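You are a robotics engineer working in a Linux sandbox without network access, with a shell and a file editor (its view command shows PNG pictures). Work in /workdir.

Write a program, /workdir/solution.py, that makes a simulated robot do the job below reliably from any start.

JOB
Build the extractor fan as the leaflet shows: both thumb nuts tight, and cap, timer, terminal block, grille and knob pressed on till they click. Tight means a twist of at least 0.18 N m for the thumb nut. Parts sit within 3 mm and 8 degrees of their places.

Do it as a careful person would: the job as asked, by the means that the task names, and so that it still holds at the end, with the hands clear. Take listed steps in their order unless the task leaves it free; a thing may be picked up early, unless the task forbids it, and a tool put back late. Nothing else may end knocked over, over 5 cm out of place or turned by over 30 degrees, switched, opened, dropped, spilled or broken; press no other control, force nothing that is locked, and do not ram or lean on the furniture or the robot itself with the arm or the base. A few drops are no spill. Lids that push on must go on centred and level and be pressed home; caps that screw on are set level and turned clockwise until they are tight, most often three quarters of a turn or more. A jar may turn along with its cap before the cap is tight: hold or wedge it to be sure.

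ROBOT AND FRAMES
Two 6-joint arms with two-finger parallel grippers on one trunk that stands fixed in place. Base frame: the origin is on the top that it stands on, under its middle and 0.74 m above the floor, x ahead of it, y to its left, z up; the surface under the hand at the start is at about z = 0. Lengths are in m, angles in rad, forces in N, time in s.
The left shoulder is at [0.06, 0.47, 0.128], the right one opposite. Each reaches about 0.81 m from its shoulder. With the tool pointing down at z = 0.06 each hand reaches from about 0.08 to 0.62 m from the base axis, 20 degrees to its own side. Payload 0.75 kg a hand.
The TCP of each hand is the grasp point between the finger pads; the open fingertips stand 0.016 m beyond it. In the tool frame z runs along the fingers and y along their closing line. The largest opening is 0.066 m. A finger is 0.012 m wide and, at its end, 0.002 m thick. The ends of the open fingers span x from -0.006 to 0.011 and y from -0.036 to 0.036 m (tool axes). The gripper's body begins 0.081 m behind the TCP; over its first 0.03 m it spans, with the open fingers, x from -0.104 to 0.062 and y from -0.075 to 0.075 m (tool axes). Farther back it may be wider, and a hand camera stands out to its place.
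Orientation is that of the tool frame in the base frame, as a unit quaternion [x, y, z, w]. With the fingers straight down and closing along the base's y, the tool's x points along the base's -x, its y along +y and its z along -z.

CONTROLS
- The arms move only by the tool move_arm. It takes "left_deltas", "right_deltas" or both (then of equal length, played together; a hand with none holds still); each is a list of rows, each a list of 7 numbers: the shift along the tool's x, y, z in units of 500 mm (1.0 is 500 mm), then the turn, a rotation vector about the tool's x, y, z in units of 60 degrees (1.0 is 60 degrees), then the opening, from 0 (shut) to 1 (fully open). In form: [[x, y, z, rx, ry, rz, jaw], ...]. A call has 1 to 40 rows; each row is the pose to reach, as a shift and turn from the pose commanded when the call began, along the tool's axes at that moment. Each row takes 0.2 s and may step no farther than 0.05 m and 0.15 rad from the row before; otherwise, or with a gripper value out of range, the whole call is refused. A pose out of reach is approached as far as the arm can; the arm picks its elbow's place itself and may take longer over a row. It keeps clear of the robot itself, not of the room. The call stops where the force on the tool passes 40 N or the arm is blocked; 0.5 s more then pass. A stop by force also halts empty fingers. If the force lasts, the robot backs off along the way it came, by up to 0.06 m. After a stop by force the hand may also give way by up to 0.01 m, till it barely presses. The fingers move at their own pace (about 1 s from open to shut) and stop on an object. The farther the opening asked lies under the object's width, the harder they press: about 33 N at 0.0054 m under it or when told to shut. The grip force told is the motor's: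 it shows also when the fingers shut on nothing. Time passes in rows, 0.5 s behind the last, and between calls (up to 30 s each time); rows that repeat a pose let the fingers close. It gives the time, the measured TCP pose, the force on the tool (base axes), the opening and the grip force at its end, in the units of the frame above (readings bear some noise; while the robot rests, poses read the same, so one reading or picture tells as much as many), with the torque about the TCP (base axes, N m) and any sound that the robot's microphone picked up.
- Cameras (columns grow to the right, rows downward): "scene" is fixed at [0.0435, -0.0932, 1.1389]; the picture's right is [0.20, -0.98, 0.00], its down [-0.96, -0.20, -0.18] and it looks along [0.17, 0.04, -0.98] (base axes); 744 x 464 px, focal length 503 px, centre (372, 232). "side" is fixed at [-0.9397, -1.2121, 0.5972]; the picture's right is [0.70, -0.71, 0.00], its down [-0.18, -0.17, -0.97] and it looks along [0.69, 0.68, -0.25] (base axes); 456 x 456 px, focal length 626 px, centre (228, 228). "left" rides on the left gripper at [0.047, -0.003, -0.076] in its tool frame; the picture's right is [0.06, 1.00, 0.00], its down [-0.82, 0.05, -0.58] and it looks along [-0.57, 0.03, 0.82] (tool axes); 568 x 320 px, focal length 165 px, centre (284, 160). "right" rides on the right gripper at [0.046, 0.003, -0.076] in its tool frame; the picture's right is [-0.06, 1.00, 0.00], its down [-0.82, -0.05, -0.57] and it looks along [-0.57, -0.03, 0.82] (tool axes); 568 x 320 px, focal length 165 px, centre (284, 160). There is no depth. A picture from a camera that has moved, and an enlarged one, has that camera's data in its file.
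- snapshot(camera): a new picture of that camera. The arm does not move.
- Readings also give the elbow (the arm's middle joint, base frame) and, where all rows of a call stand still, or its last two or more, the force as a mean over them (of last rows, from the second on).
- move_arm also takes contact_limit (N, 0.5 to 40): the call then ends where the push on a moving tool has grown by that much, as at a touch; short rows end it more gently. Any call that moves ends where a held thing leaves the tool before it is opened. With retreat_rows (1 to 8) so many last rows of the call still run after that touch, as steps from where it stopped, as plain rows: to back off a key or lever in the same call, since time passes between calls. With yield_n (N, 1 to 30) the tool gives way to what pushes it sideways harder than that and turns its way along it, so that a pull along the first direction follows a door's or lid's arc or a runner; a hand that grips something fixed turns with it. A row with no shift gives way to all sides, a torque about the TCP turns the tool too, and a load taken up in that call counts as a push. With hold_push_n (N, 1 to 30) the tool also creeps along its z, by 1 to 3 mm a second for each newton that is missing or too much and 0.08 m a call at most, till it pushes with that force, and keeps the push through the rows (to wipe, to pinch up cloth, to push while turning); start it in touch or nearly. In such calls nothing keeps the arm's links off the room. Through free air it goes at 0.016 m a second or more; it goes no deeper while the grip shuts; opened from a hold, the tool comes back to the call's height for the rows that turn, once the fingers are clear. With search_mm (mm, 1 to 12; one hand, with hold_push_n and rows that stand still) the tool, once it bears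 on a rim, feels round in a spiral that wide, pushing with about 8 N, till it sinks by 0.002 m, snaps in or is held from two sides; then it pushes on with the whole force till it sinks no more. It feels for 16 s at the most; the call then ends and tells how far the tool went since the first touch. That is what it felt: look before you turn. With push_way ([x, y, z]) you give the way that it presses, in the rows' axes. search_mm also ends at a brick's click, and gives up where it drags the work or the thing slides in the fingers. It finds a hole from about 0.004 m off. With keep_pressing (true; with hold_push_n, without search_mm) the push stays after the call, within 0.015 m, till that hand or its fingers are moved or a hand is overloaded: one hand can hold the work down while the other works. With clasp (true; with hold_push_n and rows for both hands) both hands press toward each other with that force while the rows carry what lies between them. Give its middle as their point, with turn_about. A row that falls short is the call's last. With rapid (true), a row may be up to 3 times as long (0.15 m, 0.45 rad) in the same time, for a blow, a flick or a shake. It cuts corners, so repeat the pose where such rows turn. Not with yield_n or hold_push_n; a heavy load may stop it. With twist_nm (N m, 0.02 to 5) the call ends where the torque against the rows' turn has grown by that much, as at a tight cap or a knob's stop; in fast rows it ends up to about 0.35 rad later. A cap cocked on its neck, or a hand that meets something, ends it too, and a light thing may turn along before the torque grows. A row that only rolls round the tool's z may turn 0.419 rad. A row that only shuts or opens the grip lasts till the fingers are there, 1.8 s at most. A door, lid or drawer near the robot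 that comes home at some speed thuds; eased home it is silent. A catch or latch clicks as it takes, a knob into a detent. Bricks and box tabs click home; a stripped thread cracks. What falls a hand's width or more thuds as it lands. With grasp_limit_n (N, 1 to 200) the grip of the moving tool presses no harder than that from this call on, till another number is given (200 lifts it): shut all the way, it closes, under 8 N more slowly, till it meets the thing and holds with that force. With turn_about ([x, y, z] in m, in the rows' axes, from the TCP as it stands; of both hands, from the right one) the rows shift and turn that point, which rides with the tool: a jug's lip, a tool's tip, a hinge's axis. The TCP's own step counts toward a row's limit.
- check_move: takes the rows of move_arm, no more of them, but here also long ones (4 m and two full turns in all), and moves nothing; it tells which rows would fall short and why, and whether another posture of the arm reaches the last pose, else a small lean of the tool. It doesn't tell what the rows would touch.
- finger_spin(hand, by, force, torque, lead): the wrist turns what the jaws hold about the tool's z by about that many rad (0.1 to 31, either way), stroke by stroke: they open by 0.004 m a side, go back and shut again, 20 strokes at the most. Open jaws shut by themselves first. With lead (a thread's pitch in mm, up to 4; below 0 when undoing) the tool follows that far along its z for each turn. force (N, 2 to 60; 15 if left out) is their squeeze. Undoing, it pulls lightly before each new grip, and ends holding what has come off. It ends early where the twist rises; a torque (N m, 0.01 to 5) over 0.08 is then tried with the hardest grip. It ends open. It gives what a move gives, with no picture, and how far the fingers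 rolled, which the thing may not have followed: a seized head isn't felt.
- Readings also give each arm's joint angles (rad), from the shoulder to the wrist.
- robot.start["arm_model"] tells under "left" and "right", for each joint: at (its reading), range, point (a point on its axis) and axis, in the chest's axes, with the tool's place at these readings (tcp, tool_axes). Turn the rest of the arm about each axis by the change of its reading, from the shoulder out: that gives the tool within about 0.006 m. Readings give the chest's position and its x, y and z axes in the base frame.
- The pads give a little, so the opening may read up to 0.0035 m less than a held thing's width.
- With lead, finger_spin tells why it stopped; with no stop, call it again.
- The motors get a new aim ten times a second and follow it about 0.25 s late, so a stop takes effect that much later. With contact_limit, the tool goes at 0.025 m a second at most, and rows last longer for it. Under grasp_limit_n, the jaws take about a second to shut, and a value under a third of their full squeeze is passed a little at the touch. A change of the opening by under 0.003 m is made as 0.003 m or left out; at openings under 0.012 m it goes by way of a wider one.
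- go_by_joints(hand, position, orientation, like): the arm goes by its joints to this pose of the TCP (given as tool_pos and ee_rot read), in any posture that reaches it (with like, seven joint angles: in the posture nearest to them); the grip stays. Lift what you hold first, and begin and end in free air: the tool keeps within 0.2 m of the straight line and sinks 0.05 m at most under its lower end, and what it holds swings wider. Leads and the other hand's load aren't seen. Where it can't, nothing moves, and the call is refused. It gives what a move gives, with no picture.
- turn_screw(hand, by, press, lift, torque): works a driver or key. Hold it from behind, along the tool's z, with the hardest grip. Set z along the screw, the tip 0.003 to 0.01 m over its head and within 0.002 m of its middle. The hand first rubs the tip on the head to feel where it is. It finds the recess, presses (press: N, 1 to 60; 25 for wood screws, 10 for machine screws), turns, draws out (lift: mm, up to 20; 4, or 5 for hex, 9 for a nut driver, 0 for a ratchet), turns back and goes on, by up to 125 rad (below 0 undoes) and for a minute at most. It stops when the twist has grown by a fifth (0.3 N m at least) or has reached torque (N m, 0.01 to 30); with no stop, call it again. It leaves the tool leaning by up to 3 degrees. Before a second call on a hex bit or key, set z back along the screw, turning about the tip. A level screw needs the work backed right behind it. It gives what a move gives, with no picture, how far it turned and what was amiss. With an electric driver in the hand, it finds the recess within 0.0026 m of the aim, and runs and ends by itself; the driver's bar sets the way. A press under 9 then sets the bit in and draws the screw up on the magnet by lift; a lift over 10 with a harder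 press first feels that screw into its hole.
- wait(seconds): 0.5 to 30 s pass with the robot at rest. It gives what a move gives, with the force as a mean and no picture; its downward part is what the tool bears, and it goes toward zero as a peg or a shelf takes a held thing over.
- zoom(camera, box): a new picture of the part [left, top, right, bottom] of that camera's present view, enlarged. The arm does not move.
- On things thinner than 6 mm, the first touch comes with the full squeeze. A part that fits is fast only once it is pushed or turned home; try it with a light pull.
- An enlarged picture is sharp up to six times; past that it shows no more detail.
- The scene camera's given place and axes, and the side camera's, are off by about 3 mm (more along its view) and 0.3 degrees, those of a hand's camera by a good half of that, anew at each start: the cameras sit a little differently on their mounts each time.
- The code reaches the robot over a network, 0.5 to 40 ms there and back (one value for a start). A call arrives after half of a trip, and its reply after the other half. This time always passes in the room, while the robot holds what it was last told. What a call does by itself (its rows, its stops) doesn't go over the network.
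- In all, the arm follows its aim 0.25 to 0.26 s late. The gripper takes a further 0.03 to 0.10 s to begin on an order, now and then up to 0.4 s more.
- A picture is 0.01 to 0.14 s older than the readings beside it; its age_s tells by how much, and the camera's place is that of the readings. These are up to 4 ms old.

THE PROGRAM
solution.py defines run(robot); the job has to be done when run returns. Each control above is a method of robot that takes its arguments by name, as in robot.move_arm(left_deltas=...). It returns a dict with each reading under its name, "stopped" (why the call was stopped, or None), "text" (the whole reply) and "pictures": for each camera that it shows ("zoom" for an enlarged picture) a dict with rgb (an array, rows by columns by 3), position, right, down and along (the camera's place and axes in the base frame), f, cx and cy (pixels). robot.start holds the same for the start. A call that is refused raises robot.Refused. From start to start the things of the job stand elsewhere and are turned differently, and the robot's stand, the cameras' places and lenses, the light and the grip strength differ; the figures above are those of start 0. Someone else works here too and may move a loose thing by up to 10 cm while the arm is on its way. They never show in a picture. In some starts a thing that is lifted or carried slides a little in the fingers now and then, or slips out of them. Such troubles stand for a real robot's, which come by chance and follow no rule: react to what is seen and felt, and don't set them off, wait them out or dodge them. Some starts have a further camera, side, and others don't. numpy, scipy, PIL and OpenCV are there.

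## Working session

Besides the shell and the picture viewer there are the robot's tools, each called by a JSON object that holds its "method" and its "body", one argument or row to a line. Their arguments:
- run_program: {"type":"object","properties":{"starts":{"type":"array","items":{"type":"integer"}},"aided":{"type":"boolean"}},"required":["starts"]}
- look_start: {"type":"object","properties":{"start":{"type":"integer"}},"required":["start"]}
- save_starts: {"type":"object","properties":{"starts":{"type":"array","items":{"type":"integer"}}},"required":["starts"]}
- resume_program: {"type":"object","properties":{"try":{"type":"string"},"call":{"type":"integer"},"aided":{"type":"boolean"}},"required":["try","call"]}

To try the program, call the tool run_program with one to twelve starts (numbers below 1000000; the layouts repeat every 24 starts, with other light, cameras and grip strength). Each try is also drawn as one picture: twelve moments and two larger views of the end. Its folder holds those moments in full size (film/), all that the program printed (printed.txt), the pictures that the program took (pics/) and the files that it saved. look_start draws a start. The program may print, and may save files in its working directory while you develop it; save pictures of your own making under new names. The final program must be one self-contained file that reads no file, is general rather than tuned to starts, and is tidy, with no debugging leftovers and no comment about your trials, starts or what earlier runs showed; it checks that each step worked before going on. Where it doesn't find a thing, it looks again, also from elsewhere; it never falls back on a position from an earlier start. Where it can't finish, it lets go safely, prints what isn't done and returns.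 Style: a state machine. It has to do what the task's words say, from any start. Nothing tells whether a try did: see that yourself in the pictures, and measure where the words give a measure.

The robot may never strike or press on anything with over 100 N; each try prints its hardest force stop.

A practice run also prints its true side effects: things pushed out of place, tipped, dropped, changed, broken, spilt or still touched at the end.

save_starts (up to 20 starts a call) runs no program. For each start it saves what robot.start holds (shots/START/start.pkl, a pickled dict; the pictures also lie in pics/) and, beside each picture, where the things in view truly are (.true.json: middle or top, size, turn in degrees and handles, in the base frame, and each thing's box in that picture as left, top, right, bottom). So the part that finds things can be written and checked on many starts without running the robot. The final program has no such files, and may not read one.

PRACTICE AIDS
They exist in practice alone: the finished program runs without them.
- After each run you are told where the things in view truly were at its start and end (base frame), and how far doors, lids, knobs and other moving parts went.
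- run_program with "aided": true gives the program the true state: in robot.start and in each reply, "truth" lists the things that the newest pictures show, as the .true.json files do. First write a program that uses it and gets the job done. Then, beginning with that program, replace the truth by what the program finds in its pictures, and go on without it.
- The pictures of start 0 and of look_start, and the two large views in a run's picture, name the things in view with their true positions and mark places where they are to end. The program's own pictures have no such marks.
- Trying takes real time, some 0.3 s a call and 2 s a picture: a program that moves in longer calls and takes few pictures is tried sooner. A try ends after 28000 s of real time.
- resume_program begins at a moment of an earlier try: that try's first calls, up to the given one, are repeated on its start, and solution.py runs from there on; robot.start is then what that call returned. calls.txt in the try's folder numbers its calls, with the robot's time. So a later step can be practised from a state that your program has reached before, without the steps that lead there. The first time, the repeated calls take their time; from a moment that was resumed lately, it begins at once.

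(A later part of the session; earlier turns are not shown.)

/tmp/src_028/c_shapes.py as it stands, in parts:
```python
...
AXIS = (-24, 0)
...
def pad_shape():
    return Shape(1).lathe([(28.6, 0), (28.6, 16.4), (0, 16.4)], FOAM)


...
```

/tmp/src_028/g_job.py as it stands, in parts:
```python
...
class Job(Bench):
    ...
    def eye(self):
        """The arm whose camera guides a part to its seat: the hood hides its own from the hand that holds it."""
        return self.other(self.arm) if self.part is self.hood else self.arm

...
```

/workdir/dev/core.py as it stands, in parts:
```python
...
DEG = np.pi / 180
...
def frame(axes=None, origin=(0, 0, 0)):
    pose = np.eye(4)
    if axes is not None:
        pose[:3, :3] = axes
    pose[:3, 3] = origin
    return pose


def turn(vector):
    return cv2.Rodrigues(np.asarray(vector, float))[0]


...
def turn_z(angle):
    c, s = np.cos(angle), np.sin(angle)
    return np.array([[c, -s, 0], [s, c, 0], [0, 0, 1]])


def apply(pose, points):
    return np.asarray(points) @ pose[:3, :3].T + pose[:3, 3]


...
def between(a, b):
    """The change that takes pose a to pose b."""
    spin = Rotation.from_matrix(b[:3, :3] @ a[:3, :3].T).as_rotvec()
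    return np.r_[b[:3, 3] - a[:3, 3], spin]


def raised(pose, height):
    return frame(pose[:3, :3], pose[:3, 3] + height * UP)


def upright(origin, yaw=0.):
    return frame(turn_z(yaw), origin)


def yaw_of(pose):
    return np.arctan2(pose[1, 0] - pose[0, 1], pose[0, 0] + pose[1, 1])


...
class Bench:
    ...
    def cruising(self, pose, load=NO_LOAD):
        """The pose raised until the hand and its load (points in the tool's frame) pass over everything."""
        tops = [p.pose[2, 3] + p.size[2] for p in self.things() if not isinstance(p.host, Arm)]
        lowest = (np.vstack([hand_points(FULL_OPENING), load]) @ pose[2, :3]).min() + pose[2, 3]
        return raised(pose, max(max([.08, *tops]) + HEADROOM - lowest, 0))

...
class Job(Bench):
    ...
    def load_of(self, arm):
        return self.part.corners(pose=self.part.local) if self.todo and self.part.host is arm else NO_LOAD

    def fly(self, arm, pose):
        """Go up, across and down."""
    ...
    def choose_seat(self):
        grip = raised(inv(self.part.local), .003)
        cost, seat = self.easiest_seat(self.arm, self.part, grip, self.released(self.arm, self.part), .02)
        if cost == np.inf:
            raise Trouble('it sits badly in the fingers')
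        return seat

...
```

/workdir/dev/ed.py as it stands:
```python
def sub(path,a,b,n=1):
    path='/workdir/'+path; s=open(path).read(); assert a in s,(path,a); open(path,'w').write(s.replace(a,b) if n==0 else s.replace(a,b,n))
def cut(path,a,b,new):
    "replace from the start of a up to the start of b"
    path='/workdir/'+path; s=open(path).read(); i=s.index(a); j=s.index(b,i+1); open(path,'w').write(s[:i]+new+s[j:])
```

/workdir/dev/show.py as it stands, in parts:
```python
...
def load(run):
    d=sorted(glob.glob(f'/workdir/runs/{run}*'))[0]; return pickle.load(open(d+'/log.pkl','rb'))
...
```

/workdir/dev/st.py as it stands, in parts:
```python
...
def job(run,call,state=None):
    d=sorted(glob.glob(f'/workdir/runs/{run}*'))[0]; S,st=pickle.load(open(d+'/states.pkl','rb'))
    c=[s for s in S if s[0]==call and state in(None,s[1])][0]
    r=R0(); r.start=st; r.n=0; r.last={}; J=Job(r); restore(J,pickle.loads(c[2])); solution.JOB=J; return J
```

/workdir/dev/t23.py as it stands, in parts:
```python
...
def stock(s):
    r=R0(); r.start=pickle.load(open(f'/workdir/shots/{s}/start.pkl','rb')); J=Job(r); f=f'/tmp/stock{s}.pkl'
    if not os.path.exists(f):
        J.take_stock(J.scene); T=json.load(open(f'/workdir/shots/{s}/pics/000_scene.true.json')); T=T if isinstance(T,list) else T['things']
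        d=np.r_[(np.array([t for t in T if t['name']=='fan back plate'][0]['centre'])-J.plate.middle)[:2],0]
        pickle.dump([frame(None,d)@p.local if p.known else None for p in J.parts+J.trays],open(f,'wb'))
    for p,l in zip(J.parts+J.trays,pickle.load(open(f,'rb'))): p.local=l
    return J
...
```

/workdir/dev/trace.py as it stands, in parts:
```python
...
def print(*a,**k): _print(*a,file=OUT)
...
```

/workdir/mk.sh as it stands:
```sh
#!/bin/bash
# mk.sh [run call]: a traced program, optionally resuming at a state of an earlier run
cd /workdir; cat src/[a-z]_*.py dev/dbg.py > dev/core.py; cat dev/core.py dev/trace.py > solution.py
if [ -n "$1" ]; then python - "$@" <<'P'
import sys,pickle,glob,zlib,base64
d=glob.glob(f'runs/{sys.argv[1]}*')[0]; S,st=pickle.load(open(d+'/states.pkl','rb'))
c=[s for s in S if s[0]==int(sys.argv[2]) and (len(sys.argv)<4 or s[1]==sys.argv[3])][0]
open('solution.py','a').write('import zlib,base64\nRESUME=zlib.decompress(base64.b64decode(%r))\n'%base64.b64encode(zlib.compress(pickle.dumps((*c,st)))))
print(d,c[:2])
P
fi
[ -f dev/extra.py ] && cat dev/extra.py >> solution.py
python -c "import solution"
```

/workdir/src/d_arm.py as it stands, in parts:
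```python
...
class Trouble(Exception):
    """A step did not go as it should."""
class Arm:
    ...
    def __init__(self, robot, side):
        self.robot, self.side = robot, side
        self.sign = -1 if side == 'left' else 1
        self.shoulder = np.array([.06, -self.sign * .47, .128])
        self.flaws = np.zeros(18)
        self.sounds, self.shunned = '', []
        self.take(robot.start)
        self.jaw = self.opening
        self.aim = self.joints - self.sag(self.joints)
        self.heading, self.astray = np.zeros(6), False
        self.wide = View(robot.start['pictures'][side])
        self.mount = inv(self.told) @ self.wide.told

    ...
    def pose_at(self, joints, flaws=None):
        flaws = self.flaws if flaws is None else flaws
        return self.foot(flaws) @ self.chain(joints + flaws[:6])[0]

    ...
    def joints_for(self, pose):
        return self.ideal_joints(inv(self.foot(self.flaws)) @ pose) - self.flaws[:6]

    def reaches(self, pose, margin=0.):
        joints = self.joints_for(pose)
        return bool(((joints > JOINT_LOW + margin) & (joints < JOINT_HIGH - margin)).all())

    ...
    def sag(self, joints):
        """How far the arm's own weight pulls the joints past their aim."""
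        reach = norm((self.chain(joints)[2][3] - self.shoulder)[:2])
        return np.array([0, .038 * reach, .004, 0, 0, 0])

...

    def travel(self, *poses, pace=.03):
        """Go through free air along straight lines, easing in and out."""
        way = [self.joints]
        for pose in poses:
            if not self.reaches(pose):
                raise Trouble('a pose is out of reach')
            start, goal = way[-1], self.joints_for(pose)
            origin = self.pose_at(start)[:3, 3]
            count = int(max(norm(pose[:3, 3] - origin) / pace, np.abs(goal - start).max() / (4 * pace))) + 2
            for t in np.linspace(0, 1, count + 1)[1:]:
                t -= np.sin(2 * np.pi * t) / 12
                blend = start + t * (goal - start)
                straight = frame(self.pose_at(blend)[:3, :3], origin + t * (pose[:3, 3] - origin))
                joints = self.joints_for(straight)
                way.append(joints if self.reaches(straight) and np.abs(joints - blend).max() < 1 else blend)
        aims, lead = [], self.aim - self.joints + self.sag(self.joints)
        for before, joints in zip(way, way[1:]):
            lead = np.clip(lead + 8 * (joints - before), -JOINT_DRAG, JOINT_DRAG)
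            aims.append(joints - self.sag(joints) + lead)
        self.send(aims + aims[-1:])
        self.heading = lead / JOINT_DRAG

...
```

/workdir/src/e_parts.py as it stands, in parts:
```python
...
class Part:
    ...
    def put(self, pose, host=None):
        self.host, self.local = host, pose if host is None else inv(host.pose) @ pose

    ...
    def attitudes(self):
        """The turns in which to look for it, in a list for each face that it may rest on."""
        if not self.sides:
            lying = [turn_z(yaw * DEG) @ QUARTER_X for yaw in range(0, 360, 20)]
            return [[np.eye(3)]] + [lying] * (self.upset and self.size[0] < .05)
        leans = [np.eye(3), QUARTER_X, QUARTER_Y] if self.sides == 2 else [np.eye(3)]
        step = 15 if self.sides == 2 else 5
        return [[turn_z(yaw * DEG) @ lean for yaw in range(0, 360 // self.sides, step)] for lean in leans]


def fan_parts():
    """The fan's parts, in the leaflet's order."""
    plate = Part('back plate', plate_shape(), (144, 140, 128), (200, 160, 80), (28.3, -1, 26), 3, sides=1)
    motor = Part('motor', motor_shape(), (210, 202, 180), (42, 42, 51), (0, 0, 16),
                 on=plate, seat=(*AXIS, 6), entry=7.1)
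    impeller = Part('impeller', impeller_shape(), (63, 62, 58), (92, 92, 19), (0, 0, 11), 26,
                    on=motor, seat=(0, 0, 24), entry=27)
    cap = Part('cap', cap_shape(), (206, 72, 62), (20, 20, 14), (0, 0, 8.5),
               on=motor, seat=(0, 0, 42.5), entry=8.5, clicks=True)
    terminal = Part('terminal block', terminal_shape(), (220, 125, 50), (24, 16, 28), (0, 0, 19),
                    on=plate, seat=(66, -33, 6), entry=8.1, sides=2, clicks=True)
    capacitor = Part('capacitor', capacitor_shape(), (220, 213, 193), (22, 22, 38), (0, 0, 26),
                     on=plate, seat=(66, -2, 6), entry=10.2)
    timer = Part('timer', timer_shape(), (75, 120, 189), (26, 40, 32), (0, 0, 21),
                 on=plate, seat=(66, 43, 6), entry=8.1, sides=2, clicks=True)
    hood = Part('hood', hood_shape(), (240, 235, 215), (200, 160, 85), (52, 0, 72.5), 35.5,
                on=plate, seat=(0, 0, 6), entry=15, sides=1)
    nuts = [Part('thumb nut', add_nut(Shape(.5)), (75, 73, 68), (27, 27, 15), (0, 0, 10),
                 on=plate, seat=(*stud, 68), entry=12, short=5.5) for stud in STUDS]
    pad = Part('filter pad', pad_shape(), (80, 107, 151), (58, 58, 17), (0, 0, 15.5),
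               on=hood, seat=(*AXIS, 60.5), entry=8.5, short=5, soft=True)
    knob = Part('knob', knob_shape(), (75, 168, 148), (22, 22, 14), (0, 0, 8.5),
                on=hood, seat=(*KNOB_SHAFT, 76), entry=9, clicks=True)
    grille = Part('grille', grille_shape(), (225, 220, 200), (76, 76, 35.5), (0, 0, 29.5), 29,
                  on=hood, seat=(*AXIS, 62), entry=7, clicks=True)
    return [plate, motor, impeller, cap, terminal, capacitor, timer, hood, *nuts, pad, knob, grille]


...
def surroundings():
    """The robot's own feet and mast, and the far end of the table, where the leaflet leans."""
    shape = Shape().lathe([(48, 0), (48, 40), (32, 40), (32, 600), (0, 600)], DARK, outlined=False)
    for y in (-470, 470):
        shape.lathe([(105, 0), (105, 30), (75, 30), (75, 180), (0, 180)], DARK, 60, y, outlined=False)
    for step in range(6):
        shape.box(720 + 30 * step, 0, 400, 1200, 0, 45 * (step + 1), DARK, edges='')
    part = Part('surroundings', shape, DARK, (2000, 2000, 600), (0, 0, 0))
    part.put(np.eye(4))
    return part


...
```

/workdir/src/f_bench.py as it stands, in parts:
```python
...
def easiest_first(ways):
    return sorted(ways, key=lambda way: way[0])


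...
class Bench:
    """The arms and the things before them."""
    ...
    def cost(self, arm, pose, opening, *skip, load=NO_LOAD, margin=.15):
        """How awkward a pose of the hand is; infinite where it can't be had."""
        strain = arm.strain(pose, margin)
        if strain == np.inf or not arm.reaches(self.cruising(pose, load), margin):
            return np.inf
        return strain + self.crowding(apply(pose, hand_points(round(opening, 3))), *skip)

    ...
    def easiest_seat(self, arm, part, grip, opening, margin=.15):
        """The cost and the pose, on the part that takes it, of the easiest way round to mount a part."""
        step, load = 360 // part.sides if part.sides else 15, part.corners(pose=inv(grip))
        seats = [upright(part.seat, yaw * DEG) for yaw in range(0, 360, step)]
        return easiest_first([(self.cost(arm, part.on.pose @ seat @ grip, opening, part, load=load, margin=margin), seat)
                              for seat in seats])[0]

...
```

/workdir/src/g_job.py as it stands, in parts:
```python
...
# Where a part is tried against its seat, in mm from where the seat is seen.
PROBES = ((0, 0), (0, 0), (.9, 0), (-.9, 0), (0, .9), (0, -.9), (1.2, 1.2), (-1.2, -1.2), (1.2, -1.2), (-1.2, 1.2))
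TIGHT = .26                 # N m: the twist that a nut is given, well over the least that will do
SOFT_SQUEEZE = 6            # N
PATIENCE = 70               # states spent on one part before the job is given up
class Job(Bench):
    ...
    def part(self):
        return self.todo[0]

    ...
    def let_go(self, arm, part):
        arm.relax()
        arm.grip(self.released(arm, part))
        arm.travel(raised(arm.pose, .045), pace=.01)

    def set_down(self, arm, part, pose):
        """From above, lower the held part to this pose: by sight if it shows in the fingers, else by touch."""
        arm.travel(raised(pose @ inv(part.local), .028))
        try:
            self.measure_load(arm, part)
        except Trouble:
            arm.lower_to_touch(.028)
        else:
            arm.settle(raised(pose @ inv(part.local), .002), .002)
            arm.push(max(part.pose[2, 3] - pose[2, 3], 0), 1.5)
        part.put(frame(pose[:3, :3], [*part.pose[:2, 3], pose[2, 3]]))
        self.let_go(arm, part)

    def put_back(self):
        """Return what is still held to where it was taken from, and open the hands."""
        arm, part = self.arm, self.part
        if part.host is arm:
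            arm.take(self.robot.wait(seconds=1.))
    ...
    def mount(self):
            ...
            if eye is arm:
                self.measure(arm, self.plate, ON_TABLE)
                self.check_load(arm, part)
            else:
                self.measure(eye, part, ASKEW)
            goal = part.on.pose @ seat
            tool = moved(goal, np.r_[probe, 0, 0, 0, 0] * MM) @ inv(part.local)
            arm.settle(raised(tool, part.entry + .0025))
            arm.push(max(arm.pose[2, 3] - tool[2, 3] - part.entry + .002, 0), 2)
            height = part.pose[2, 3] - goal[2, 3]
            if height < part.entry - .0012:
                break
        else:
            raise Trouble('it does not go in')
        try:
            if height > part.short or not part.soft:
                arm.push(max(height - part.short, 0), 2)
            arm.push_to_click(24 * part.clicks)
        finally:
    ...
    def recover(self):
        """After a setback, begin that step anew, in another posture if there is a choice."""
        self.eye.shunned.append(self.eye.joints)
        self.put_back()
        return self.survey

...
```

```bash
cd /workdir && cat dev/t25.py dev/t23.py dev/st.py dev/dbg.py; cat src/b_vision.py
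```

```text
import sys; sys.path[:0]=['/workdir/dev']
from st import *
for run in sys.argv[1:]:
    d=glob.glob(f'runs/{run}')[0]; M=pickle.load(open(d+'/moves.pkl','rb')); S,_=pickle.load(open(d+'/states.pkl','rb'))
    c=[s[0] for s in S if s[1]=='mount' and len(pickle.loads(s[2])['todo'])==6][0]; J=job(run,c,'mount'); A=J.arm; load=J.load_of(A)
    for m in [m for m in M if m['held']=='hood' and m['n']>=c-3][:3]:
        low=[apply(A.pose_at(a+A.sag(a)),load)[:,2].min() for a in m['aims']]
        P=A.pose_at(m['q1']); W=A.pose_at(m['aims'][-1]+A.sag(m['aims'][-1]))
        print(run,A.side,m['n'],m['up'],(np.array(low)*1e3).round().astype(int).tolist(),'end',round(apply(P,load)[:,2].min()*1e3),mm(between(W,P)),((m['q1']-m['aims'][-1]-A.sag(m['q1']))*1e3).round())
# dry run of the planner on the saved starts
import sys,json,time,os; sys.path[:0]=['/workdir/dev']
from core import *
class R0:
    class Refused(Exception): pass
def stock(s):
    r=R0(); r.start=pickle.load(open(f'/workdir/shots/{s}/start.pkl','rb')); J=Job(r); f=f'/tmp/stock{s}.pkl'
    if not os.path.exists(f):
        J.take_stock(J.scene); T=json.load(open(f'/workdir/shots/{s}/pics/000_scene.true.json')); T=T if isinstance(T,list) else T['things']
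        d=np.r_[(np.array([t for t in T if t['name']=='fan back plate'][0]['centre'])-J.plate.middle)[:2],0]
        pickle.dump([frame(None,d)@p.local if p.known else None for p in J.parts+J.trays],open(f,'wb'))
    for p,l in zip(J.parts+J.trays,pickle.load(open(f,'rb'))): p.local=l
    return J
if __name__=='__main__':
  for s in map(int,sys.argv[1:]):
    J=stock(s); t0=time.time(); site=J.building_site(); J.plate.put(site); J.todo.pop(0); out=f'{s:2d} {mm(site[:2,3]).round()}'
    rng=np.random.default_rng(s)
    while J.todo:
        p=J.part; out+=f' {p.name[:4]}:'
        if not p.known: out+='?'; J.todo.pop(0); continue
        if p.sides==2 and not stands(p) and rng.random()<.5: p.put(p.pose@frame(np.diag([1,-1,-1]),p.size*UP))
        for k in range(5):
            try: J.plan()
            except Trouble: out+='FAIL'; break
            lean=np.arccos(np.clip(-(p.pose@J.grip)[2,2],-1,1))/DEG
            out+=J.arm.side[0]+('%d'%round(lean) if lean>2 else '')
            if J.spot is None: break
            p.put(J.spot); out+='>'
        if J.spot is None:
            p.put(p.on.pose@J.easiest_seat(J.arm,p,J.grip,J.opening)[1],p.on)
        else: p.put(p.on.pose@upright(p.seat),p.on)
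        J.todo.pop(0)
    print(out,'%ds'%(time.time()-t0),flush=True)
import sys; sys.path[:0]=['/workdir/dev']
from show import *
import solution, builtins; print=builtins.print
class R0:
    class Refused(Exception): pass
def job(run,call,state=None):
    d=sorted(glob.glob(f'/workdir/runs/{run}*'))[0]; S,st=pickle.load(open(d+'/states.pkl','rb'))
    c=[s for s in S if s[0]==call and state in(None,s[1])][0]
    r=R0(); r.start=st; r.n=0; r.last={}; J=Job(r); restore(J,pickle.loads(c[2])); solution.JOB=J; return J
# ---- development helpers
import pickle,time
np.set_printoptions(precision=4,suppress=True,linewidth=200)
LOG=[]
def log(tag,view=None,**kw):
    if view is not None:
        view.blurs={}
        kw.update(view={k:(v.copy() if k=='pose' else v) for k,v in view.__dict__.items()})
    LOG.append(dict(tag=tag,**kw))
def save(): pickle.dump(LOG,open('log.pkl','wb'))
def unview(d):
    v=View.__new__(View); v.__dict__.update(d); v.blurs={}; return v
def mm(c): return (np.asarray(c)*[1e3,1e3,1e3,57.3,57.3,57.3][:len(c)]).round(1)
def draw(view,items,scale=1.5,others=()):
    im=cv2.resize(view.rgb,None,fx=scale,fy=scale,interpolation=cv2.INTER_CUBIC)
    m=cv2.resize(view.clear,None,fx=scale,fy=scale)==0; im[m]=im[m]//2+np.array([40,0,0],np.uint8)
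    for shape,M in items:
        e=Edges(view,shape,M,others,3000)
        for (u,v),k in zip(view.project(apply(M,e.points))*scale,np.isnan(e.steps[:,0])):
            cv2.circle(im,(int(u*16-8),int(v*16-8)),10,(0,255,255) if k else (255,0,255),-1,cv2.LINE_AA,4)
    return im
def true_pose(t): return upright([*t['centre'][:2],t.get('foot_top_z',[0])[0]],t.get('yaw',0)*DEG)
# ---------------------------------------------------------------- fitting shapes to pictures

ANY = (np.nan,) * 3     # the colour of a surface that mirrors its surroundings


class View:
    """A picture and the pose of its camera."""

    def __init__(self, picture):
        self.rgb = picture['rgb']
        self.focal = picture['f']
        self.centre = np.array([picture['cx'], picture['cy']])
        axes = np.array([picture['right'], picture['down'], picture['along']]).T
        self.told = frame(Rotation.from_matrix(axes).as_matrix(), picture['position'])
        self.pose = self.told
        self.size = np.array(self.rgb.shape[1::-1])
        self.clear = np.ones(self.rgb.shape[:2], np.uint8)
        self.blurs = {}

    def blurred(self, sigma):
        if sigma not in self.blurs:
            self.blurs[sigma] = cv2.GaussianBlur(self.rgb.astype('f4'), (0, 0), sigma)
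        return self.blurs[sigma]

    def project(self, points):
        local = (np.asarray(points) - self.pose[:3, 3]) @ self.pose[:3, :3]
        return self.focal * local[..., :2] / np.maximum(local[..., 2:], MM) + self.centre

    def rays(self, pixels):
        flat = (np.asarray(pixels, float) - self.centre) / self.focal
        return np.concatenate([flat, np.ones_like(flat[..., :1])], -1) @ self.pose[:3, :3].T

    def at_height(self, pixels, height):
        rays, eye = self.rays(pixels), self.pose[:3, 3]
        return eye + rays * (height - eye[2]) / rays[..., 2:]

    def sample(self, pixels, sigma):
        grid = (pixels.reshape(len(pixels), -1, 2) - .5).astype('f4')
        values = cv2.remap(self.blurred(sigma), grid, None, cv2.INTER_LINEAR,
                           borderMode=cv2.BORDER_REPLICATE)
        return values.reshape(pixels.shape[:-1] + (3,))

    def shows(self, pixels):
        cell = np.floor(pixels).astype(int)
        good = ((cell > 2) & (cell < self.size - 3)).all(1)
        good[good] = self.clear[cell[good, 1], cell[good, 0]] > 0
        return good

    def cover(self, points, margin=0):
        """Mark the convex hull of these points as hidden."""
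        hull = cv2.convexHull(np.clip(self.project(points), -2e4, 2e4).astype('i4'))
        cv2.fillConvexPoly(self.clear, hull, 0)
        if margin:
            cv2.polylines(self.clear, [hull], True, 0, 2 * margin)


class Shape:
    """A solid made of boxes and turned profiles (given in mm), with points along its edges."""

    def __init__(self, spacing=1.):
        self.spacing = spacing
        self.boxes, self.cones = np.zeros((0, 11)), np.zeros((0, 10))
        self.points, self.tangents, self.soft = np.zeros((0, 3)), np.zeros((0, 3)), np.zeros(0, bool)

    def steps(self, length):
        count = max(2, int(length / self.spacing))
        return (np.arange(count) + .5) / count

    def add_edge(self, points, tangents, soft=False):
        self.points = np.vstack([self.points, points * MM])
        self.soft = np.r_[self.soft, [soft] * len(points)]
        self.tangents = np.vstack([self.tangents, np.broadcast_to(tangents, points.shape)])

    def line(self, a, b):
        self.add_edge(a + self.steps(norm(b - a))[:, None] * (b - a), (b - a) / norm(b - a))

    def circle(self, x, y, radius, z, soft):
        angle = self.steps(2 * np.pi * radius) * 2 * np.pi
        c, s = np.cos(angle), np.sin(angle)
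        self.add_edge(np.c_[x + radius * c, y + radius * s, z + 0 * c], np.c_[-s, c, 0 * c], soft)

    def box(self, x, y, dx, dy, z0, z1, colour, yaw=0., edges='top foot sides'):
        """edges may name: top, ridge (the long edges of the top), foot, sides."""
        sizes = np.array([x, y, (z0 + z1) / 2, dx / 2, dy / 2, (z1 - z0) / 2]) * MM
        self.boxes = np.vstack([self.boxes, [*sizes, np.cos(yaw), np.sin(yaw), *colour]])
        corners = [turn_z(yaw) @ [a * dx / 2, b * dy / 2, 0] + [x, y, 0]
                   for a, b in ((1, 1), (-1, 1), (-1, -1), (1, -1))]
        for k, (a, b) in enumerate(zip(corners, corners[1:] + corners)):
            if 'top' in edges or 'ridge' in edges and k % 2 == (dx < dy):
                self.line(a + z1 * UP, b + z1 * UP)
            if 'foot' in edges:
                self.line(a + z0 * UP, b + z0 * UP)
            if 'sides' in edges:
                self.line(a + z0 * UP, a + z1 * UP)
        return self

    def lathe(self, profile, colour, x=0., y=0., soft=(), outlined=True):
        """profile: (radius, z[, colour from here on]), from the outer foot up and inward.

        soft lists the corners of the profile that show only where they form the contour."""
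        for a, b in zip(profile, profile[1:]):
            colour = a[2] if len(a) > 2 else colour
            sizes = np.array([x, y, *a[:2], *b[:2]]) * MM
            self.cones = np.vstack([self.cones, [*sizes, outlined, *colour]])
        for k, (radius, z, *_) in enumerate(profile):
            if outlined and radius > 0:
                self.circle(x, y, radius, z, k in soft)
        return self

    def outline(self, eye):
        """Edge points and tangents, with the contours of the round sides as seen from eye."""
        points, tangents = [self.points], [self.tangents]
        for x, y, r0, z0, r1, z1, outlined in self.cones[:, :7]:
            if not outlined or z1 - z0 < 2 * MM:
                continue
            slope = (r1 - r0) / (z1 - z0)
            cosine = (r0 + slope * (eye[2] - z0)) / np.hypot(eye[0] - x, eye[1] - y)
            if abs(cosine) > .98:
                continue
            t = self.steps((z1 - z0) / MM)
            for sign in (-1, 1):
                angle = np.arctan2(eye[1] - y, eye[0] - x) + sign * np.arccos(cosine)
                c, s, radius = np.cos(angle), np.sin(angle), r0 + t * (r1 - r0)
                points.append(np.c_[x + radius * c, y + radius * s, z0 + t * (z1 - z0)])
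                tangents.append(np.tile([slope * c, slope * s, 1], (len(t), 1)))
        return np.vstack(points), np.vstack(tangents)

    def distance(self, points):
        """How far each point is from the solid."""
        offset = points[:, None] - self.boxes[:, :3]
        x, y, z, c, s = *offset.transpose(2, 0, 1), *self.boxes[:, 6:8].T
        beyond = np.abs(np.stack([c * x + s * y, c * y - s * x, z], -1)) - self.boxes[:, 3:6]
        x, y, r0, z0, r1, z1 = self.cones[:, :6].T
        radius = np.hypot(points[:, :1] - x, points[:, 1:2] - y)
        aside = np.maximum(np.minimum(r0, r1) - radius, radius - np.maximum(r0, r1))
        above = points[:, 2:] - np.maximum(z0, z1)
        return np.c_[norm(np.maximum(beyond, 0), axis=2),
                     np.hypot(np.maximum(aside, 0), np.maximum(above, 0))].min(1)

    def cast(self, eye, rays):
        """Depth, normal and colour of the first surface that each ray meets."""
        depth = np.full(len(rays), np.inf)
        normal, colour = np.zeros((len(rays), 3)), np.full((len(rays), 3), np.nan)
        with np.errstate(divide='ignore', invalid='ignore'):
            for solids, hit in ((self.boxes, hit_boxes), (self.cones, hit_cones)):
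                if len(solids):
                    new_depth, new_normal, which = hit(solids, eye, rays)
                    nearer = new_depth < depth
                    depth[nearer], normal[nearer] = new_depth[nearer], new_normal[nearer]
                    colour[nearer] = solids[which[nearer], -3:]
        return depth, normal, colour


class Squashed:
    """A shape pressed thinner along one axis."""

    def __init__(self, shape, axis, ratio):
        self.shape, self.points, self.soft = shape, shape.points, shape.soft
        self.squash = np.eye(3) - (1 - ratio) * np.outer(axis, axis)

    def outline(self, eye):
        return [vectors @ self.squash for vectors in self.shape.outline(eye @ inv(self.squash))]

    def cast(self, eye, rays):
        return self.shape.cast(eye @ inv(self.squash), rays @ inv(self.squash))


def hit_boxes(boxes, eye, rays):
    c, s = boxes[:, 6], boxes[:, 7]
    x, y, z = (eye - boxes[:, :3]).T
    dx, dy, dz = rays.T[..., None]
    start = np.array([c * x + s * y, c * y - s * x, z])[:, None]
    way = np.array([c * dx + s * dy, c * dy - s * dx, dz + 0 * c])
    middle, half = -start / way, boxes[:, 3:6].T[:, None] / np.abs(way)
    near = middle - half
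    depth = near.max(0)
    depth[~((depth < (middle + half).min(0)) & (depth > 0))] = np.inf
    i, which = np.arange(len(rays)), depth.argmin(1)
    face = near[:, i, which].argmax(0)
    nx, ny, nz = np.eye(3)[face].T * -np.sign(way[face, i, which])
    c, s = c[which], s[which]
    return depth[i, which], np.c_[c * nx - s * ny, s * nx + c * ny, nz], which


def hit_cones(cones, eye, rays):
    x, y, r0, z0, r1, z1 = cones[:, :6].T
    x, y = eye[0] - x, eye[1] - y
    dx, dy, dz = rays.T[..., None]
    flat = np.abs(z1 - z0) < 1e-7
    slope = np.where(flat, 0, (r1 - r0) / (z1 - z0))
    r = r0 + slope * (eye[2] - z0)
    a, b = dx * dx + dy * dy - (slope * dz) ** 2, x * dx + y * dy - r * slope * dz
    root = np.sqrt(b * b - a * (x * x + y * y - r * r))
    depth = np.where(flat, (z0 - eye[2]) / dz, (-b - np.sign(z1 - z0) * root) / a)
    x, y, z = x + depth * dx, y + depth * dy, eye[2] + depth * dz
    r = np.hypot(x, y)
    within = np.where(flat, (r - r0) * (r - r1), (z - z0) * (z - z1)) <= 0
    depth = np.where(within & (depth > 0), depth, np.inf)
    i, which = np.arange(len(rays)), depth.argmin(1)
    length = np.hypot(r1 - r0, z1 - z0)
    outward = ((z1 - z0) / length)[which] / r[i, which]
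    normal = np.c_[x[i, which] * outward, y[i, which] * outward, ((r0 - r1) / length)[which]]
    return depth[i, which], normal, which


class Edges:
    """The edge points of a shape that a view shows, and the change of colour expected across them."""

    def __init__(self, view, shape, pose, others=(), limit=1400):
        self.view = view
        eye = apply(inv(pose), view.pose[:3, 3])
        self.points, self.tangents = shape.outline(eye)
        self.index = np.arange(len(self.points))
        self.steps = np.zeros_like(self.points)
        ahead = (apply(pose, self.points) - view.pose[:3, 3]) @ view.pose[:3, 2]
        seen = np.flatnonzero(view.shows(view.project(apply(pose, self.points))) & (ahead > .01))
        if len(seen) > limit:
            seen = seen[np.linspace(0, len(seen) - 1, limit).astype(int)]
        self.keep(seen)
        if not len(seen):
            return
        ahead = ahead[seen]
        pixels, along, across = self.drawn(pose)
        beside = np.vstack([pixels + 1.2 * across, pixels - 1.2 * across])
        depth, normal, colour = shape.cast(eye, view.rays(beside) @ pose[:3, :3])
        colour *= .55 + .45 * np.clip(normal @ pose[2, :3], -.3, 1)[:, None]
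        depth, step = depth.reshape(2, -1), colour[:len(seen)] - colour[len(seen):]
        slack = .5 * MM + 8 * ahead / view.focal
        with np.errstate(invalid='ignore', divide='ignore'):
            contour = ~(np.abs(depth[0] - depth[1]) < 2 * slack)
            faint = norm(step, axis=1) < 12
            self.steps = step / norm(step, axis=1)[:, None]
        self.steps[faint] = np.nan
        curved = self.index >= len(shape.points)
        soft = np.r_[shape.soft, True][np.where(curved, -1, self.index)]
        good = (np.abs(depth.min(0) - ahead) < slack + 7 * MM * curved) & (contour | ~(faint | soft))
        beside = np.vstack([pixels + 3 * across, pixels - 3 * across])
        for other, place in others:
            depth = other.cast(apply(inv(place), view.pose[:3, 3]), view.rays(beside) @ place[:3, :3])[0]
            good &= depth.reshape(2, -1).min(0) > ahead - MM
        self.keep(good)

    def __len__(self):
        return len(self.points)

    def keep(self, which):
        self.points, self.tangents = self.points[which], self.tangents[which]
        self.steps, self.index = self.steps[which], self.index[which]

    def drawn(self, pose):
        """Pixels, with the directions along and across the edge."""
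        pixels = self.view.project(apply(pose, self.points))
        along = self.view.project(apply(pose, self.points + .1 * MM * self.tangents)) - pixels
        along /= norm(along, axis=1)[:, None] + 1e-12
        return pixels, along, along[:, ::-1] * [1, -1]

    def contrast(self, a, b):
        """How well the colours on the two sides (point, place, rgb) agree with an edge."""
        expected = ((a - b) * np.nan_to_num(self.steps)[:, None]).sum(-1)
        value = np.where(np.isnan(self.steps[:, :1]), .8 * norm(a - b, axis=-1), expected)
        return np.maximum(value, 0) / ((a + b).mean(-1) / 2 + 60)

    def match(self, pose, reach):
        """Look for the picture's edge within about reach pixels across each point."""
        pixels, along, self.across = self.drawn(pose)
        cell = max(1, round(reach / 6))
        count = int(np.ceil(reach / cell)) + 2
        offsets = np.arange(-count, count + 1) * float(cell)
        line = pixels[:, None] + offsets[:, None] * self.across[:, None]
        colour = sum(self.view.sample(line + k * along[:, None], .7 * cell) for k in (-2, 0, 2)) / 3
        value, offsets = self.contrast(colour[:, 2:], colour[:, :-2]), offsets[2:-2]
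        before, peak, after = value[:, :-2], value[:, 1:-1], value[:, 2:]
        merit = (peak > before) * (peak >= after) * peak / (peak + .15) * np.exp(-.75 * (offsets / reach) ** 2)
        i, j = np.arange(len(self)), merit.argmax(1)
        before, peak, after = before[i, j], peak[i, j], after[i, j]
        fine = np.clip(.5 * (before - after) / np.minimum(before - 2 * peak + after, -1e-9), -.5, .5)
        self.found = pixels + (offsets[j] + cell * fine)[:, None] * self.across
        self.washed_out = colour.min((1, 2)) > 240
        self.weight = (merit[i, j] > 0) * peak ** 2 / (peak ** 2 + .06 ** 2)

    def misfit(self, pose):
        """Distances to the matched edges in pixels, and how they depend on a change of pose."""
        view, world = self.view, apply(pose, self.points)
        local = apply(inv(view.pose), world)
        slope = np.c_[self.across, -(self.across * local[:, :2]).sum(1) / local[:, 2]]
        slope = slope * (view.focal / local[:, 2:]) @ view.pose[:3, :3].T
        distance = ((self.found - view.project(world)) * self.across).sum(1)
        return distance, np.c_[slope, np.cross(world - pose[:3, 3], slope)]


def fit(views, shape, pose, spread, reaches=(10, 6, 4, 2.5, 2.5), others=(), prior=None, tolerance=1.6):
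    """Pull a shape onto the pictures' edges; spread is the doubt about each part of the prior pose,
    or a matrix whose columns are the changes that it may have undergone.

    Returns the pose, the share of its edges that were found, and its covariance."""
    prior = pose if prior is None else prior
    changes = np.diag(spread) if np.ndim(spread) == 1 else spread
    stiffness = inv(changes @ changes.T)
    drawn_at = None
    for reach in reaches:
        if drawn_at is None or np.abs(between(drawn_at, pose) * [1, 1, 1, .05, .05, .05]).max() > MM:
            edges = [e for e in (Edges(view, shape, pose, others) for view in views) if len(e)]
            drawn_at = pose
        if sum(map(len, edges)) < 12:
            return prior, 0., inv(stiffness)
        for edge in edges:
            edge.match(pose, reach)
        strength = np.concatenate([edge.weight for edge in edges])
        for width in (.6, .35, .35, .35):
            distance, slope = (np.concatenate(x) for x in zip(*(edge.misfit(pose) for edge in edges)))
            agree = strength / (1 + (distance / (reach * width)) ** 2) ** 2
            weight = agree * min(1, 60 / max(agree.sum(), 1)) / max(1, reach / 4) ** 2
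            normal = slope.T @ (slope * weight[:, None]) + stiffness
            pull = slope.T @ (weight * distance) + stiffness @ between(pose, prior)
            pose = moved(pose, np.linalg.solve(normal, pull))
    found = (strength / (1 + (distance / tolerance) ** 4)).sum()
    return pose, found / sum(len(edge) - .7 * edge.washed_out.sum() for edge in edges), inv(normal)


def best_shift(view, shape, pose, reach, others=()):
    """Slide the shape's edges over the picture; returns the best score and its shift in pixels."""
    edges = Edges(view, shape, pose, others, 300)
    if len(edges) < 10:
        return 0., np.zeros(2)
    pixels, _, across = edges.drawn(pose)
    cell = max(1.5, reach / 14)
    ticks = np.arange(-int(reach / cell), int(reach / cell) + 1) * cell
    shifts = np.stack(np.meshgrid(ticks, ticks), -1).reshape(-1, 2)
    sides = [view.sample((pixels + sign * cell * across)[:, None] + shifts, round(.7 * cell, 1))
             for sign in (1, -1)]
    value = edges.contrast(*sides)
    score = (value / (value + .12)).mean(0)
    return score.max(), shifts[score.argmax()]


def shifted_in(view, pose, shift):
    """The pose swung about the camera, so that it moves by shift in the picture."""
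    pixel = np.clip(view.project(pose[:3, 3]), 0, view.size)
    a, b = view.rays(pixel), view.rays(pixel + shift)
    swing, eye = turn(np.cross(a, b) / norm(a) / norm(b)), view.pose[:3, 3]
    return frame(swing, eye - swing @ eye) @ pose
```

```bash
cd /workdir && cat > /tmp/e1.py <<'E'
import sys; sys.path[:0]=['/workdir/dev']
from ed import *
sub('src/e_parts.py',"return [[np.eye(3)]] + [lying] * (self.upset and self.size[0] < .05)","return [[np.eye(3)], lying] if self.upset and self.size[0] < .05 else [[np.eye(3)]]")
cut('src/d_arm.py',"    def travel(self, *poses","        aims, lead = [], self.aim",'''    def leg(self, start, pose, pace):
        """Joint readings on the straight way to a pose; a load stays level if the joints allow it."""
        origin, goal = self.pose_at(start), self.joints_for(pose)
        shift, spin = pose[:3, 3] - origin[:3, 3], frame(pose[:3, :3] @ origin[:3, :3].T)
        tip = between(upright((0, 0, 0), yaw_of(spin)), spin)[3:]
        shares = np.linspace(0, 1, int(max(norm(shift), np.abs(goal - start).max() / 4) / pace) + 3)[1:]
        shares -= np.sin(2 * np.pi * shares) / 12
        blends = start + shares[:, None] * (goal - start)
        level = ([turn(t * tip) @ turn_z(t * (yaw_of(spin) + 2 * np.pi * k)) @ origin[:3, :3] for t in shares]
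                 for k in (0, 1, -1))
        for turns in (*level, [self.pose_at(blend)[:3, :3] for blend in blends]):
            poses = [frame(axes, origin[:3, 3] + t * shift) for axes, t in zip(turns, shares)]
            way = np.array([self.joints_for(pose) for pose in poses])
            good = (np.abs(way - blends).max(1) < 1) & [self.reaches(pose) for pose in poses]
            if good.all():
                break
        return list(np.where(good[:, None], way, blends))

    def travel(self, *poses, pace=.03):
        """Go through free air along straight lines, easing in and out."""
        way = [self.joints]
        for pose in poses:
            if not self.reaches(pose):
                raise Trouble('a pose is out of reach')
            self.bound_for = self.joints_for(pose)
            way += self.leg(way[-1], pose, pace)
''')
E
python /tmp/e1.py && ./mk.sh && cat > dev/t29.py <<'E'
import sys; sys.path[:0]=['/workdir/dev']
from st import *
for run in sys.argv[1:]:
    d=glob.glob(f'runs/{run}')[0]; M=pickle.load(open(d+'/moves.pkl','rb')); S,_=pickle.load(open(d+'/states.pkl','rb'))
    c=[s[0] for s in S if s[1]=='mount' and len(pickle.loads(s[2])['todo'])==6]
    if not c: continue
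    c=c[0]; J=job(run,c,'mount'); A=J.arm; load=J.load_of(A)
    def send(aims,**k): print(run,(np.array([apply(A.pose_at(a+A.sag(a)),load)[:,2].min() for a in aims])*1e3).round().astype(int).tolist())
    A.send=send; p=J.part
    J.fly(A,J.cruising(p.on.pose@J.choose_seat()@inv(p.local),load))
E
python dev/t29.py 029_start1 029_start2 029_start4 029_start6 029_start7 029_start9 029_start10 029_start12; python dev/t25.py 029_start1 029_start2 029_start4 029_start7
```

```text
029_start1 [50, 76, 86, 100, 111, 111, 111, 111, 111, 111, 111, 110, 110, 110, 110, 103, 100, 100, 100, 100, 100, 99, 99, 99]
029_start2 [49, 75, 101, 114, 110, 109, 109, 109, 109, 109, 109, 109, 109, 109, 109, 100, 100, 100, 100, 100, 100, 98, 98, 99, 99, 99]
029_start4 [49, 75, 101, 114, 110, 110, 110, 110, 110, 110, 110, 110, 110, 100, 100, 100, 100, 100, 100, 100, 99, 99, 99, 99, 99]
029_start6 [49, 76, 100, 100, 111, 111, 111, 111, 111, 111, 111, 111, 110, 110, 110, 100, 100, 100, 100, 100, 99, 99, 99, 99, 99]
029_start7 [49, 75, 101, 114, 110, 110, 110, 110, 110, 110, 109, 109, 109, 109, 100, 100, 100, 100, 100, 100, 99, 99, 99, 99, 99]
029_start9 [49, 75, 100, 113, 110, 109, 109, 109, 109, 109, 109, 109, 109, 109, 109, 100, 100, 100, 100, 100, 100, 100, 99, 99, 99]
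029_start10 [49, 75, 101, 114, 110, 110, 110, 110, 110, 110, 110, 109, 110, 100, 100, 100, 100, 100, 100, 100, 99, 99, 99, 99, 99]
029_start12 [49, 75, 101, 114, 110, 110, 110, 110, 110, 110, 110, 110, 110, 100, 100, 100, 100, 100, 100, 100, 99, 99, 99, 99, 99]
029_start1 right 329 take_up [16, 25, 34, 39, 39] end 26 [  0.7  -0.9 -11.9  -1.3   1.3  -0.1] [ -0.  32. -10.  -5.   9.   6.]
029_start1 right 333 fly [50, 77, 87, 100, 107, 103, 100, 96, 93, 90, 89, 90, 93, 94, 85, 85, 87, 89, 91, 94, 96, 98, 100, 100] end 100 [ 0.1 -3.3  1.3 -0.2  0.3 -0.2] [ -3. -11.  13.   3.   3.   1.]
029_start1 right 339 fly [96, 99, 110, 107, 105, 102, 100, 97, 95, 94, 94, 93, 80, 80, 81, 84, 88, 92, 96, 99, 100, 96, 71, 33, 21, 21] end 27 [ 2.5 -0.8  5.   0.1 -0.5 -0.6] [ -4.  -5. -11.  -1.   6.   8.]
029_start2 right 435 take_up [15, 25, 34, 39, 39] end 27 [ -0.3  -2.2 -12.8  -1.1   1.4  -0.1] [-2. 27.  4. -4. -0.  0.]
029_start2 right 439 fly [49, 75, 101, 114, 107, 104, 101, 98, 95, 92, 90, 90, 94, 83, 86, 86, 86, 87, 89, 91, 94, 96, 97, 99, 101, 101] end 98 [ 1.5 -2.9 -0.9 -0.4  0.2 -0.1] [-5. -6. 11.  2.  2. -2.]
029_start2 right 443 mount [99, 89, 74, 59, 40, 25, 25] end 26 [ 2.5 -1.6  1.7  0.1 -0.  -0.4] [-5. -5.  4. -0.  0.  2.]
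029_start4 right 327 take_up [16, 25, 35, 39, 39] end 28 [ -1.1  -0.9 -12.   -1.    1.3  -0.1] [ 1. 24.  7. -3. -3.  2.]
029_start4 right 331 fly [49, 75, 101, 114, 106, 104, 101, 97, 95, 92, 98, 82, 83, 86, 87, 87, 88, 89, 91, 93, 95, 97, 98, 100, 100] end 97 [ 1.  -3.9 -1.4 -0.3  0.4 -0. ] [ -6. -12.  25.   6.  -5.  -6.]
029_start4 right 335 mount [98, 88, 73, 58, 43, 30, 30] end 26 [ 2.3 -2.1 -2.3 -0.4  0.3 -0.3] [-6.  1.  5.  3.  2.  0.]
029_start7 right 306 take_up [15, 24, 34, 38, 38] end 28 [ -1.4  -2.3 -11.1  -1.    1.3   0.3] [-1. 21.  9. -4. -1. -6.]
029_start7 right 310 fly [49, 75, 101, 114, 107, 104, 100, 97, 94, 91, 90, 96, 82, 85, 86, 86, 87, 89, 91, 93, 95, 97, 99, 100, 100] end 100 [ 0.8 -3.6  0.8 -0.3  0.2  0.1] [ -4. -11.  15.   4.   2.  -7.]
029_start7 right 316 fly [100, 105, 116, 114, 112, 109, 107, 105, 102, 101, 100, 100, 98, 96, 97, 87, 92, 96, 99, 103, 106, 106, 89, 65, 40, 28, 28] end 35 [ 2.7 -1.   6.1  0.  -0.6 -0.7] [ -4.  -7. -12.  -2.   8.  10.]
```

```bash
cd /workdir && cat > /tmp/e2.py <<'E'
import sys; sys.path[:0]=['/workdir/dev']
from ed import *
sub('src/d_arm.py','''            if not self.reaches(pose):
                raise Trouble('a pose is out of reach')
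            self.bound_for = self.joints_for(pose)
''','''            self.bound_for = self.joints_for(pose)
            if not self.reaches(pose):
                raise Trouble('a pose is out of reach')
''')
sub('src/d_arm.py','''        self.jaw = self.opening
''','''        self.jaw, self.bound_for = self.opening, self.joints
''')
sub('src/g_job.py',"        self.eye.shunned.append(self.eye.joints)\n","        for arm in {self.arm, self.eye}:\n            arm.shunned.append(arm.bound_for)\n")
sub('src/e_parts.py',"(105, 30), (75, 30), (75, 180), (0, 180)","(105, 30), (100, 30), (100, 190), (0, 190)")
sub('src/c_shapes.py',"[(28.6, 0), (28.6, 16.4), (0, 16.4)]","[(28.6, 0), (28.6, 18), (0, 18)]")
sub('src/e_parts.py',"(58, 58, 17), (0, 0, 15.5),\n               on=hood, seat=(*AXIS, 60.5), entry=8.5, short=5,","(58, 58, 18), (0, 0, 12.5),\n               on=hood, seat=(*AXIS, 60), entry=9, short=6,")
sub('src/g_job.py',"SOFT_SQUEEZE = 6 ","SOFT_SQUEEZE = 9 ")
cut('src/g_job.py',"PROBES = ","TIGHT","PROBES = ((0, 0), (0, 0), (0, 0), (.6, 0), (-.6, 0), (0, .6), (0, -.6))\n")
sub('src/g_job.py',"part.entry + .002, 0), 2)","part.entry + .0035, 0), 2)")
sub('src/g_job.py',"height < part.entry - .0012","height < part.entry - .0022")
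sub('src/g_job.py','''        self.let_go(arm, part)
        return self.check

    def check''','''        self.let_go(arm, part)
        if part.soft:
            part.put(goal, part.on)
        return self.check

    def check''')
E
python /tmp/e2.py && ./mk.sh && time python dev/t23.py 0 1 2 3 4 5 6 7 8 9 > /tmp/p0.txt & sleep 5; cd /workdir; python dev/t23.py 10 11 12 13 14 15 16 17 18 19 > /tmp/p1.txt; wait; cat /tmp/p0.txt /tmp/p1.txt; grep -n "pad" -A60 runs/029_start4/trace.txt | tail -50
```

```text
Still running in the background as job /tmp/bash_jobs.1000/dfab9a48a89b (pid 6616).
```

```bash
cd /workdir; cat /tmp/p0.txt /tmp/p1.txt; top -bn1 | head -12
```

```text
top - 16:15:57 up  9:34,  0 users,  load average: 2.12, 1.81, 1.12
Tasks: 84 total, 3 running, 81 sleep, 0 d-sleep, 0 stopped, 0 zombie
%Cpu(s): 93.2 us,  4.5 sy,  0.0 ni,  0.0 id,  0.0 wa,  0.0 hi,  0.0 si,  2.3 st 
MiB Mem :   3984.7 total,   3486.7 free,    469.4 used,    267.1 buff/cache     
MiB Swap:      0.0 total,      0.0 free,      0.0 used.   3515.4 avail Mem 

  PID USER      PR  NI    VIRT    RES    SHR S  %CPU  %MEM     TIME+ COMMAND
 6631 agent     20   0  480924  93904  46160 R  97.9   2.3   9:36.52 python3.13
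 6628 agent     20   0  481092  94148  46100 R  93.0   2.3   9:39.46 python3.13
    1 root      10 -10   66408  13884   9900 S   4.9   0.3   2:42.72 process_a+
    2 root      20   0       0      0      0 S   0.0   0.0   0:00.00 kthreadd
    3 root      20   0       0      0      0 S   0.0   0.0   0:00.00 pool_work+
```

```bash
cd /workdir && ls /tmp/stock* | head -3; kill -INT 6631; sleep 2; kill 6628; sleep 1; tail -30 /tmp/bash_jobs.1000/dfab9a48a89b/stderr; cat /tmp/p0.txt /tmp/p1.txt
```

```text
/tmp/stock0.pkl
/tmp/stock1.pkl
/tmp/stock10.pkl
  File "/workdir/dev/core.py", line 1423, in <genexpr>
    if cost < np.inf and self.leads_on(part, pose)), None)
                         ~~~~~~~~~~~~~^^^^^^^^^^^^
  File "/workdir/dev/core.py", line 1394, in leads_on
    good = self.way_to_seat(part, [self.left]) is not None
           ~~~~~~~~~~~~~~~~^^^^^^^^^^^^^^^^^^^
  File "/workdir/dev/core.py", line 1383, in way_to_seat
    seat_costs[kind] = self.easiest_seat(arm, part, grip, opening)[0]
                       ~~~~~~~~~~~~~~~~~^^^^^^^^^^^^^^^^^^^^^^^^^^
  File "/workdir/dev/core.py", line 1372, in easiest_seat
    return easiest_first([(self.cost(arm, part.on.pose @ seat @ grip, opening, part, load=load, margin=margin), seat)
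                           ~~~~~~~~~^^^^^^^^^^^^^^^^^^^^^^^^^^^^^^^^^^^^^^^^^^^^^^^^^^^^^^^^^^^^^^^^^^^^^^^^^^
  File "/workdir/dev/core.py", line 1321, in cost
    return strain + self.crowding(apply(pose, hand_points(round(opening, 3))), *skip)
                    ~~~~~~~~~~~~~^^^^^^^^^^^^^^^^^^^^^^^^^^^^^^^^^^^^^^^^^^^^^^^^^^^^
  File "/workdir/dev/core.py", line 1307, in crowding
    part.distances(points, ELBOW_ROOM) for part in [self.fixed, *self.things(*skip)]])
    ~~~~~~~~~~~~~~^^^^^^^^^^^^^^^^^^^^
  File "/workdir/dev/core.py", line 913, in distances
    distances[near] = np.minimum(self.shape.distance(local[near]), limit)
                                 ~~~~~~~~~~~~~~~~~~~^^^^^^^^^^^^^
  File "/workdir/dev/core.py", line 216, in distance
    np.hypot(np.maximum(aside, 0), np.maximum(above, 0))].min(1)
    ~~~~~~~~^^^^^^^^^^^^^^^^^^^^^^^^^^^^^^^^^^^^^^^^^^^^
KeyboardInterrupt
Terminated                 python dev/t23.py 0 1 2 3 4 5 6 7 8 9 > /tmp/p0.txt

real	9m55.809s
user	9m49.100s
sys	0m0.160s
```

```bash
cd /workdir && cat > /tmp/e3.py <<'E'
import sys; sys.path[:0]=['/workdir/dev']
from ed import *
sub('src/f_bench.py','''        seats = [upright(part.seat, yaw * DEG) for yaw in range(0, 360, step)]
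        return easiest_first([(self.cost(arm, part.on.pose @ seat @ grip, opening, part, load=load, margin=margin), seat)
                              for seat in seats])[0]''','''        seats, base = [upright(part.seat, yaw * DEG) for yaw in range(0, 360, step)], raised(part.on.pose, part.short)
        return easiest_first([(self.cost(arm, base @ seat @ grip, opening, part, load=load, margin=margin), seat)
                              for seat in seats])[0]''')
sub('dev/t23.py',"def stock(s):","N=[0]; _l=Bench.leads_on\ndef lo(*a): N[0]+=1; return _l(*a)\nBench.leads_on=lo\ndef stock(s):")
sub('dev/t23.py',"p.put(J.spot); out+='>'","p.put(J.spot); out+='>'+(f'({N[0]})' if N[0]>1 else ''); N[0]=0")
E
python /tmp/e3.py && ./mk.sh && (timeout 500 python dev/t23.py 0 1 2 3 4 5 6 7 8 9 > /tmp/p0.txt & timeout 500 python dev/t23.py 10 11 12 13 14 15 16 17 18 19 > /tmp/p1.txt; wait); cat /tmp/p0.txt /tmp/p1.txt
```

```text
 0 [275.  95.] moto:l impe:l cap:l term:l30>l capa:l time:l30>l hood:r20 thum:r>l thum:r>l filt:r30 knob:l25 gril:l 18s
 1 [275. 105.] moto:l impe:l cap:l term:l40>l capa:l30 time:l hood:r20 thum:r>l thum:r>l filt:r20 knob:l gril:l 12s
 2 [275.  95.] moto:l impe:l cap:l term:FAIL capa:l time:l hood:r20 thum:r>l thum:r>l filt:l25 knob:l25 gril:l 10s
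 3 [275.  95.] moto:l impe:l cap:l term:l40>l capa:l30 time:l50>l hood:r20 thum:l thum:r>l filt:r30 knob:l gril:l 19s
 4 [275.  95.] moto:l impe:l cap:l term:l>l35>l capa:l time:l50>l hood:r20 thum:r>l thum:r>l filt:r30 knob:l gril:l 27s
 5 [275.  95.] moto:l impe:l cap:l term:l30>l capa:l time:l hood:r20 thum:r>l thum:r>l filt:r30 knob:l gril:l 13s
 6 [275. 115.] moto:l impe:l cap:l term:l40>l capa:l time:l50>l hood:r25 thum:l thum:r>l filt:r25 knob:l gril:l 18s
 7 [275.  95.] moto:l impe:l cap:l term:l30>l capa:l time:l50>l hood:r20 thum:r>l thum:l filt:r25 knob:l gril:l 19s
 8 [275.  95.] moto:l impe:l cap:l term:l>l40>l capa:l time:l hood:r20 thum:r>l thum:r>l filt:r20 knob:l gril:l 22s
 9 [275.  95.] moto:l impe:l cap:l term:l>(3)l30>l capa:l time:l35>l hood:r20 thum:r>l thum:r>l filt:r25 knob:l25 gril:l 29s
10 [275.  95.] moto:l impe:? cap:l term:l40>l capa:l time:l hood:r20 thum:l thum:r>l filt:r30 knob:l gril:l 10s
11 [275.  95.] moto:l impe:l cap:l term:l>(8)l35>l capa:l time:l hood:r20 thum:r>l thum:r>l filt:r25 knob:l gril:l 15s
12 [275.  95.] moto:l impe:l cap:l term:l>(12)l30>l capa:l time:l>l50>l hood:r20 thum:r>l thum:r>l filt:r30 knob:l25 gril:l 26s
13 [275.  95.] moto:l impe:l cap:l term:l>l40>l capa:l time:l40>l20 hood:r20 thum:r>l thum:r>l filt:r30 knob:l gril:l 23s
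14 [275.  95.] moto:l impe:l cap:l term:l>(6)l30>l capa:l time:l hood:r20 thum:l thum:r>l filt:r25 knob:l gril:l 14s
15 [275.  95.] moto:l impe:l cap:l term:l50>l capa:l time:l hood:r20 thum:l thum:r>l filt:r30 knob:l gril:l 10s
16 [275.  95.] moto:l impe:l cap:l term:l40>l capa:l time:l30>l hood:r20 thum:r>l thum:r>l filt:r25 knob:l gril:l 21s
17 [275.  95.] moto:l impe:l cap:l term:l30>l capa:l time:l30>l hood:r20 thum:r>l thum:r>l filt:r30 knob:l gril:l 23s
18 [275.  95.] moto:l impe:l cap:l term:l40>l capa:l time:l>(2)l30>l hood:r20 thum:r>l thum:r>l filt:r25 knob:l gril:l 27s
19 [275.  95.] moto:l impe:l cap:l term:l>(3)l40>l capa:l time:l50>l hood:r20 thum:l thum:r>l filt:r30 knob:l gril:l 21s
```

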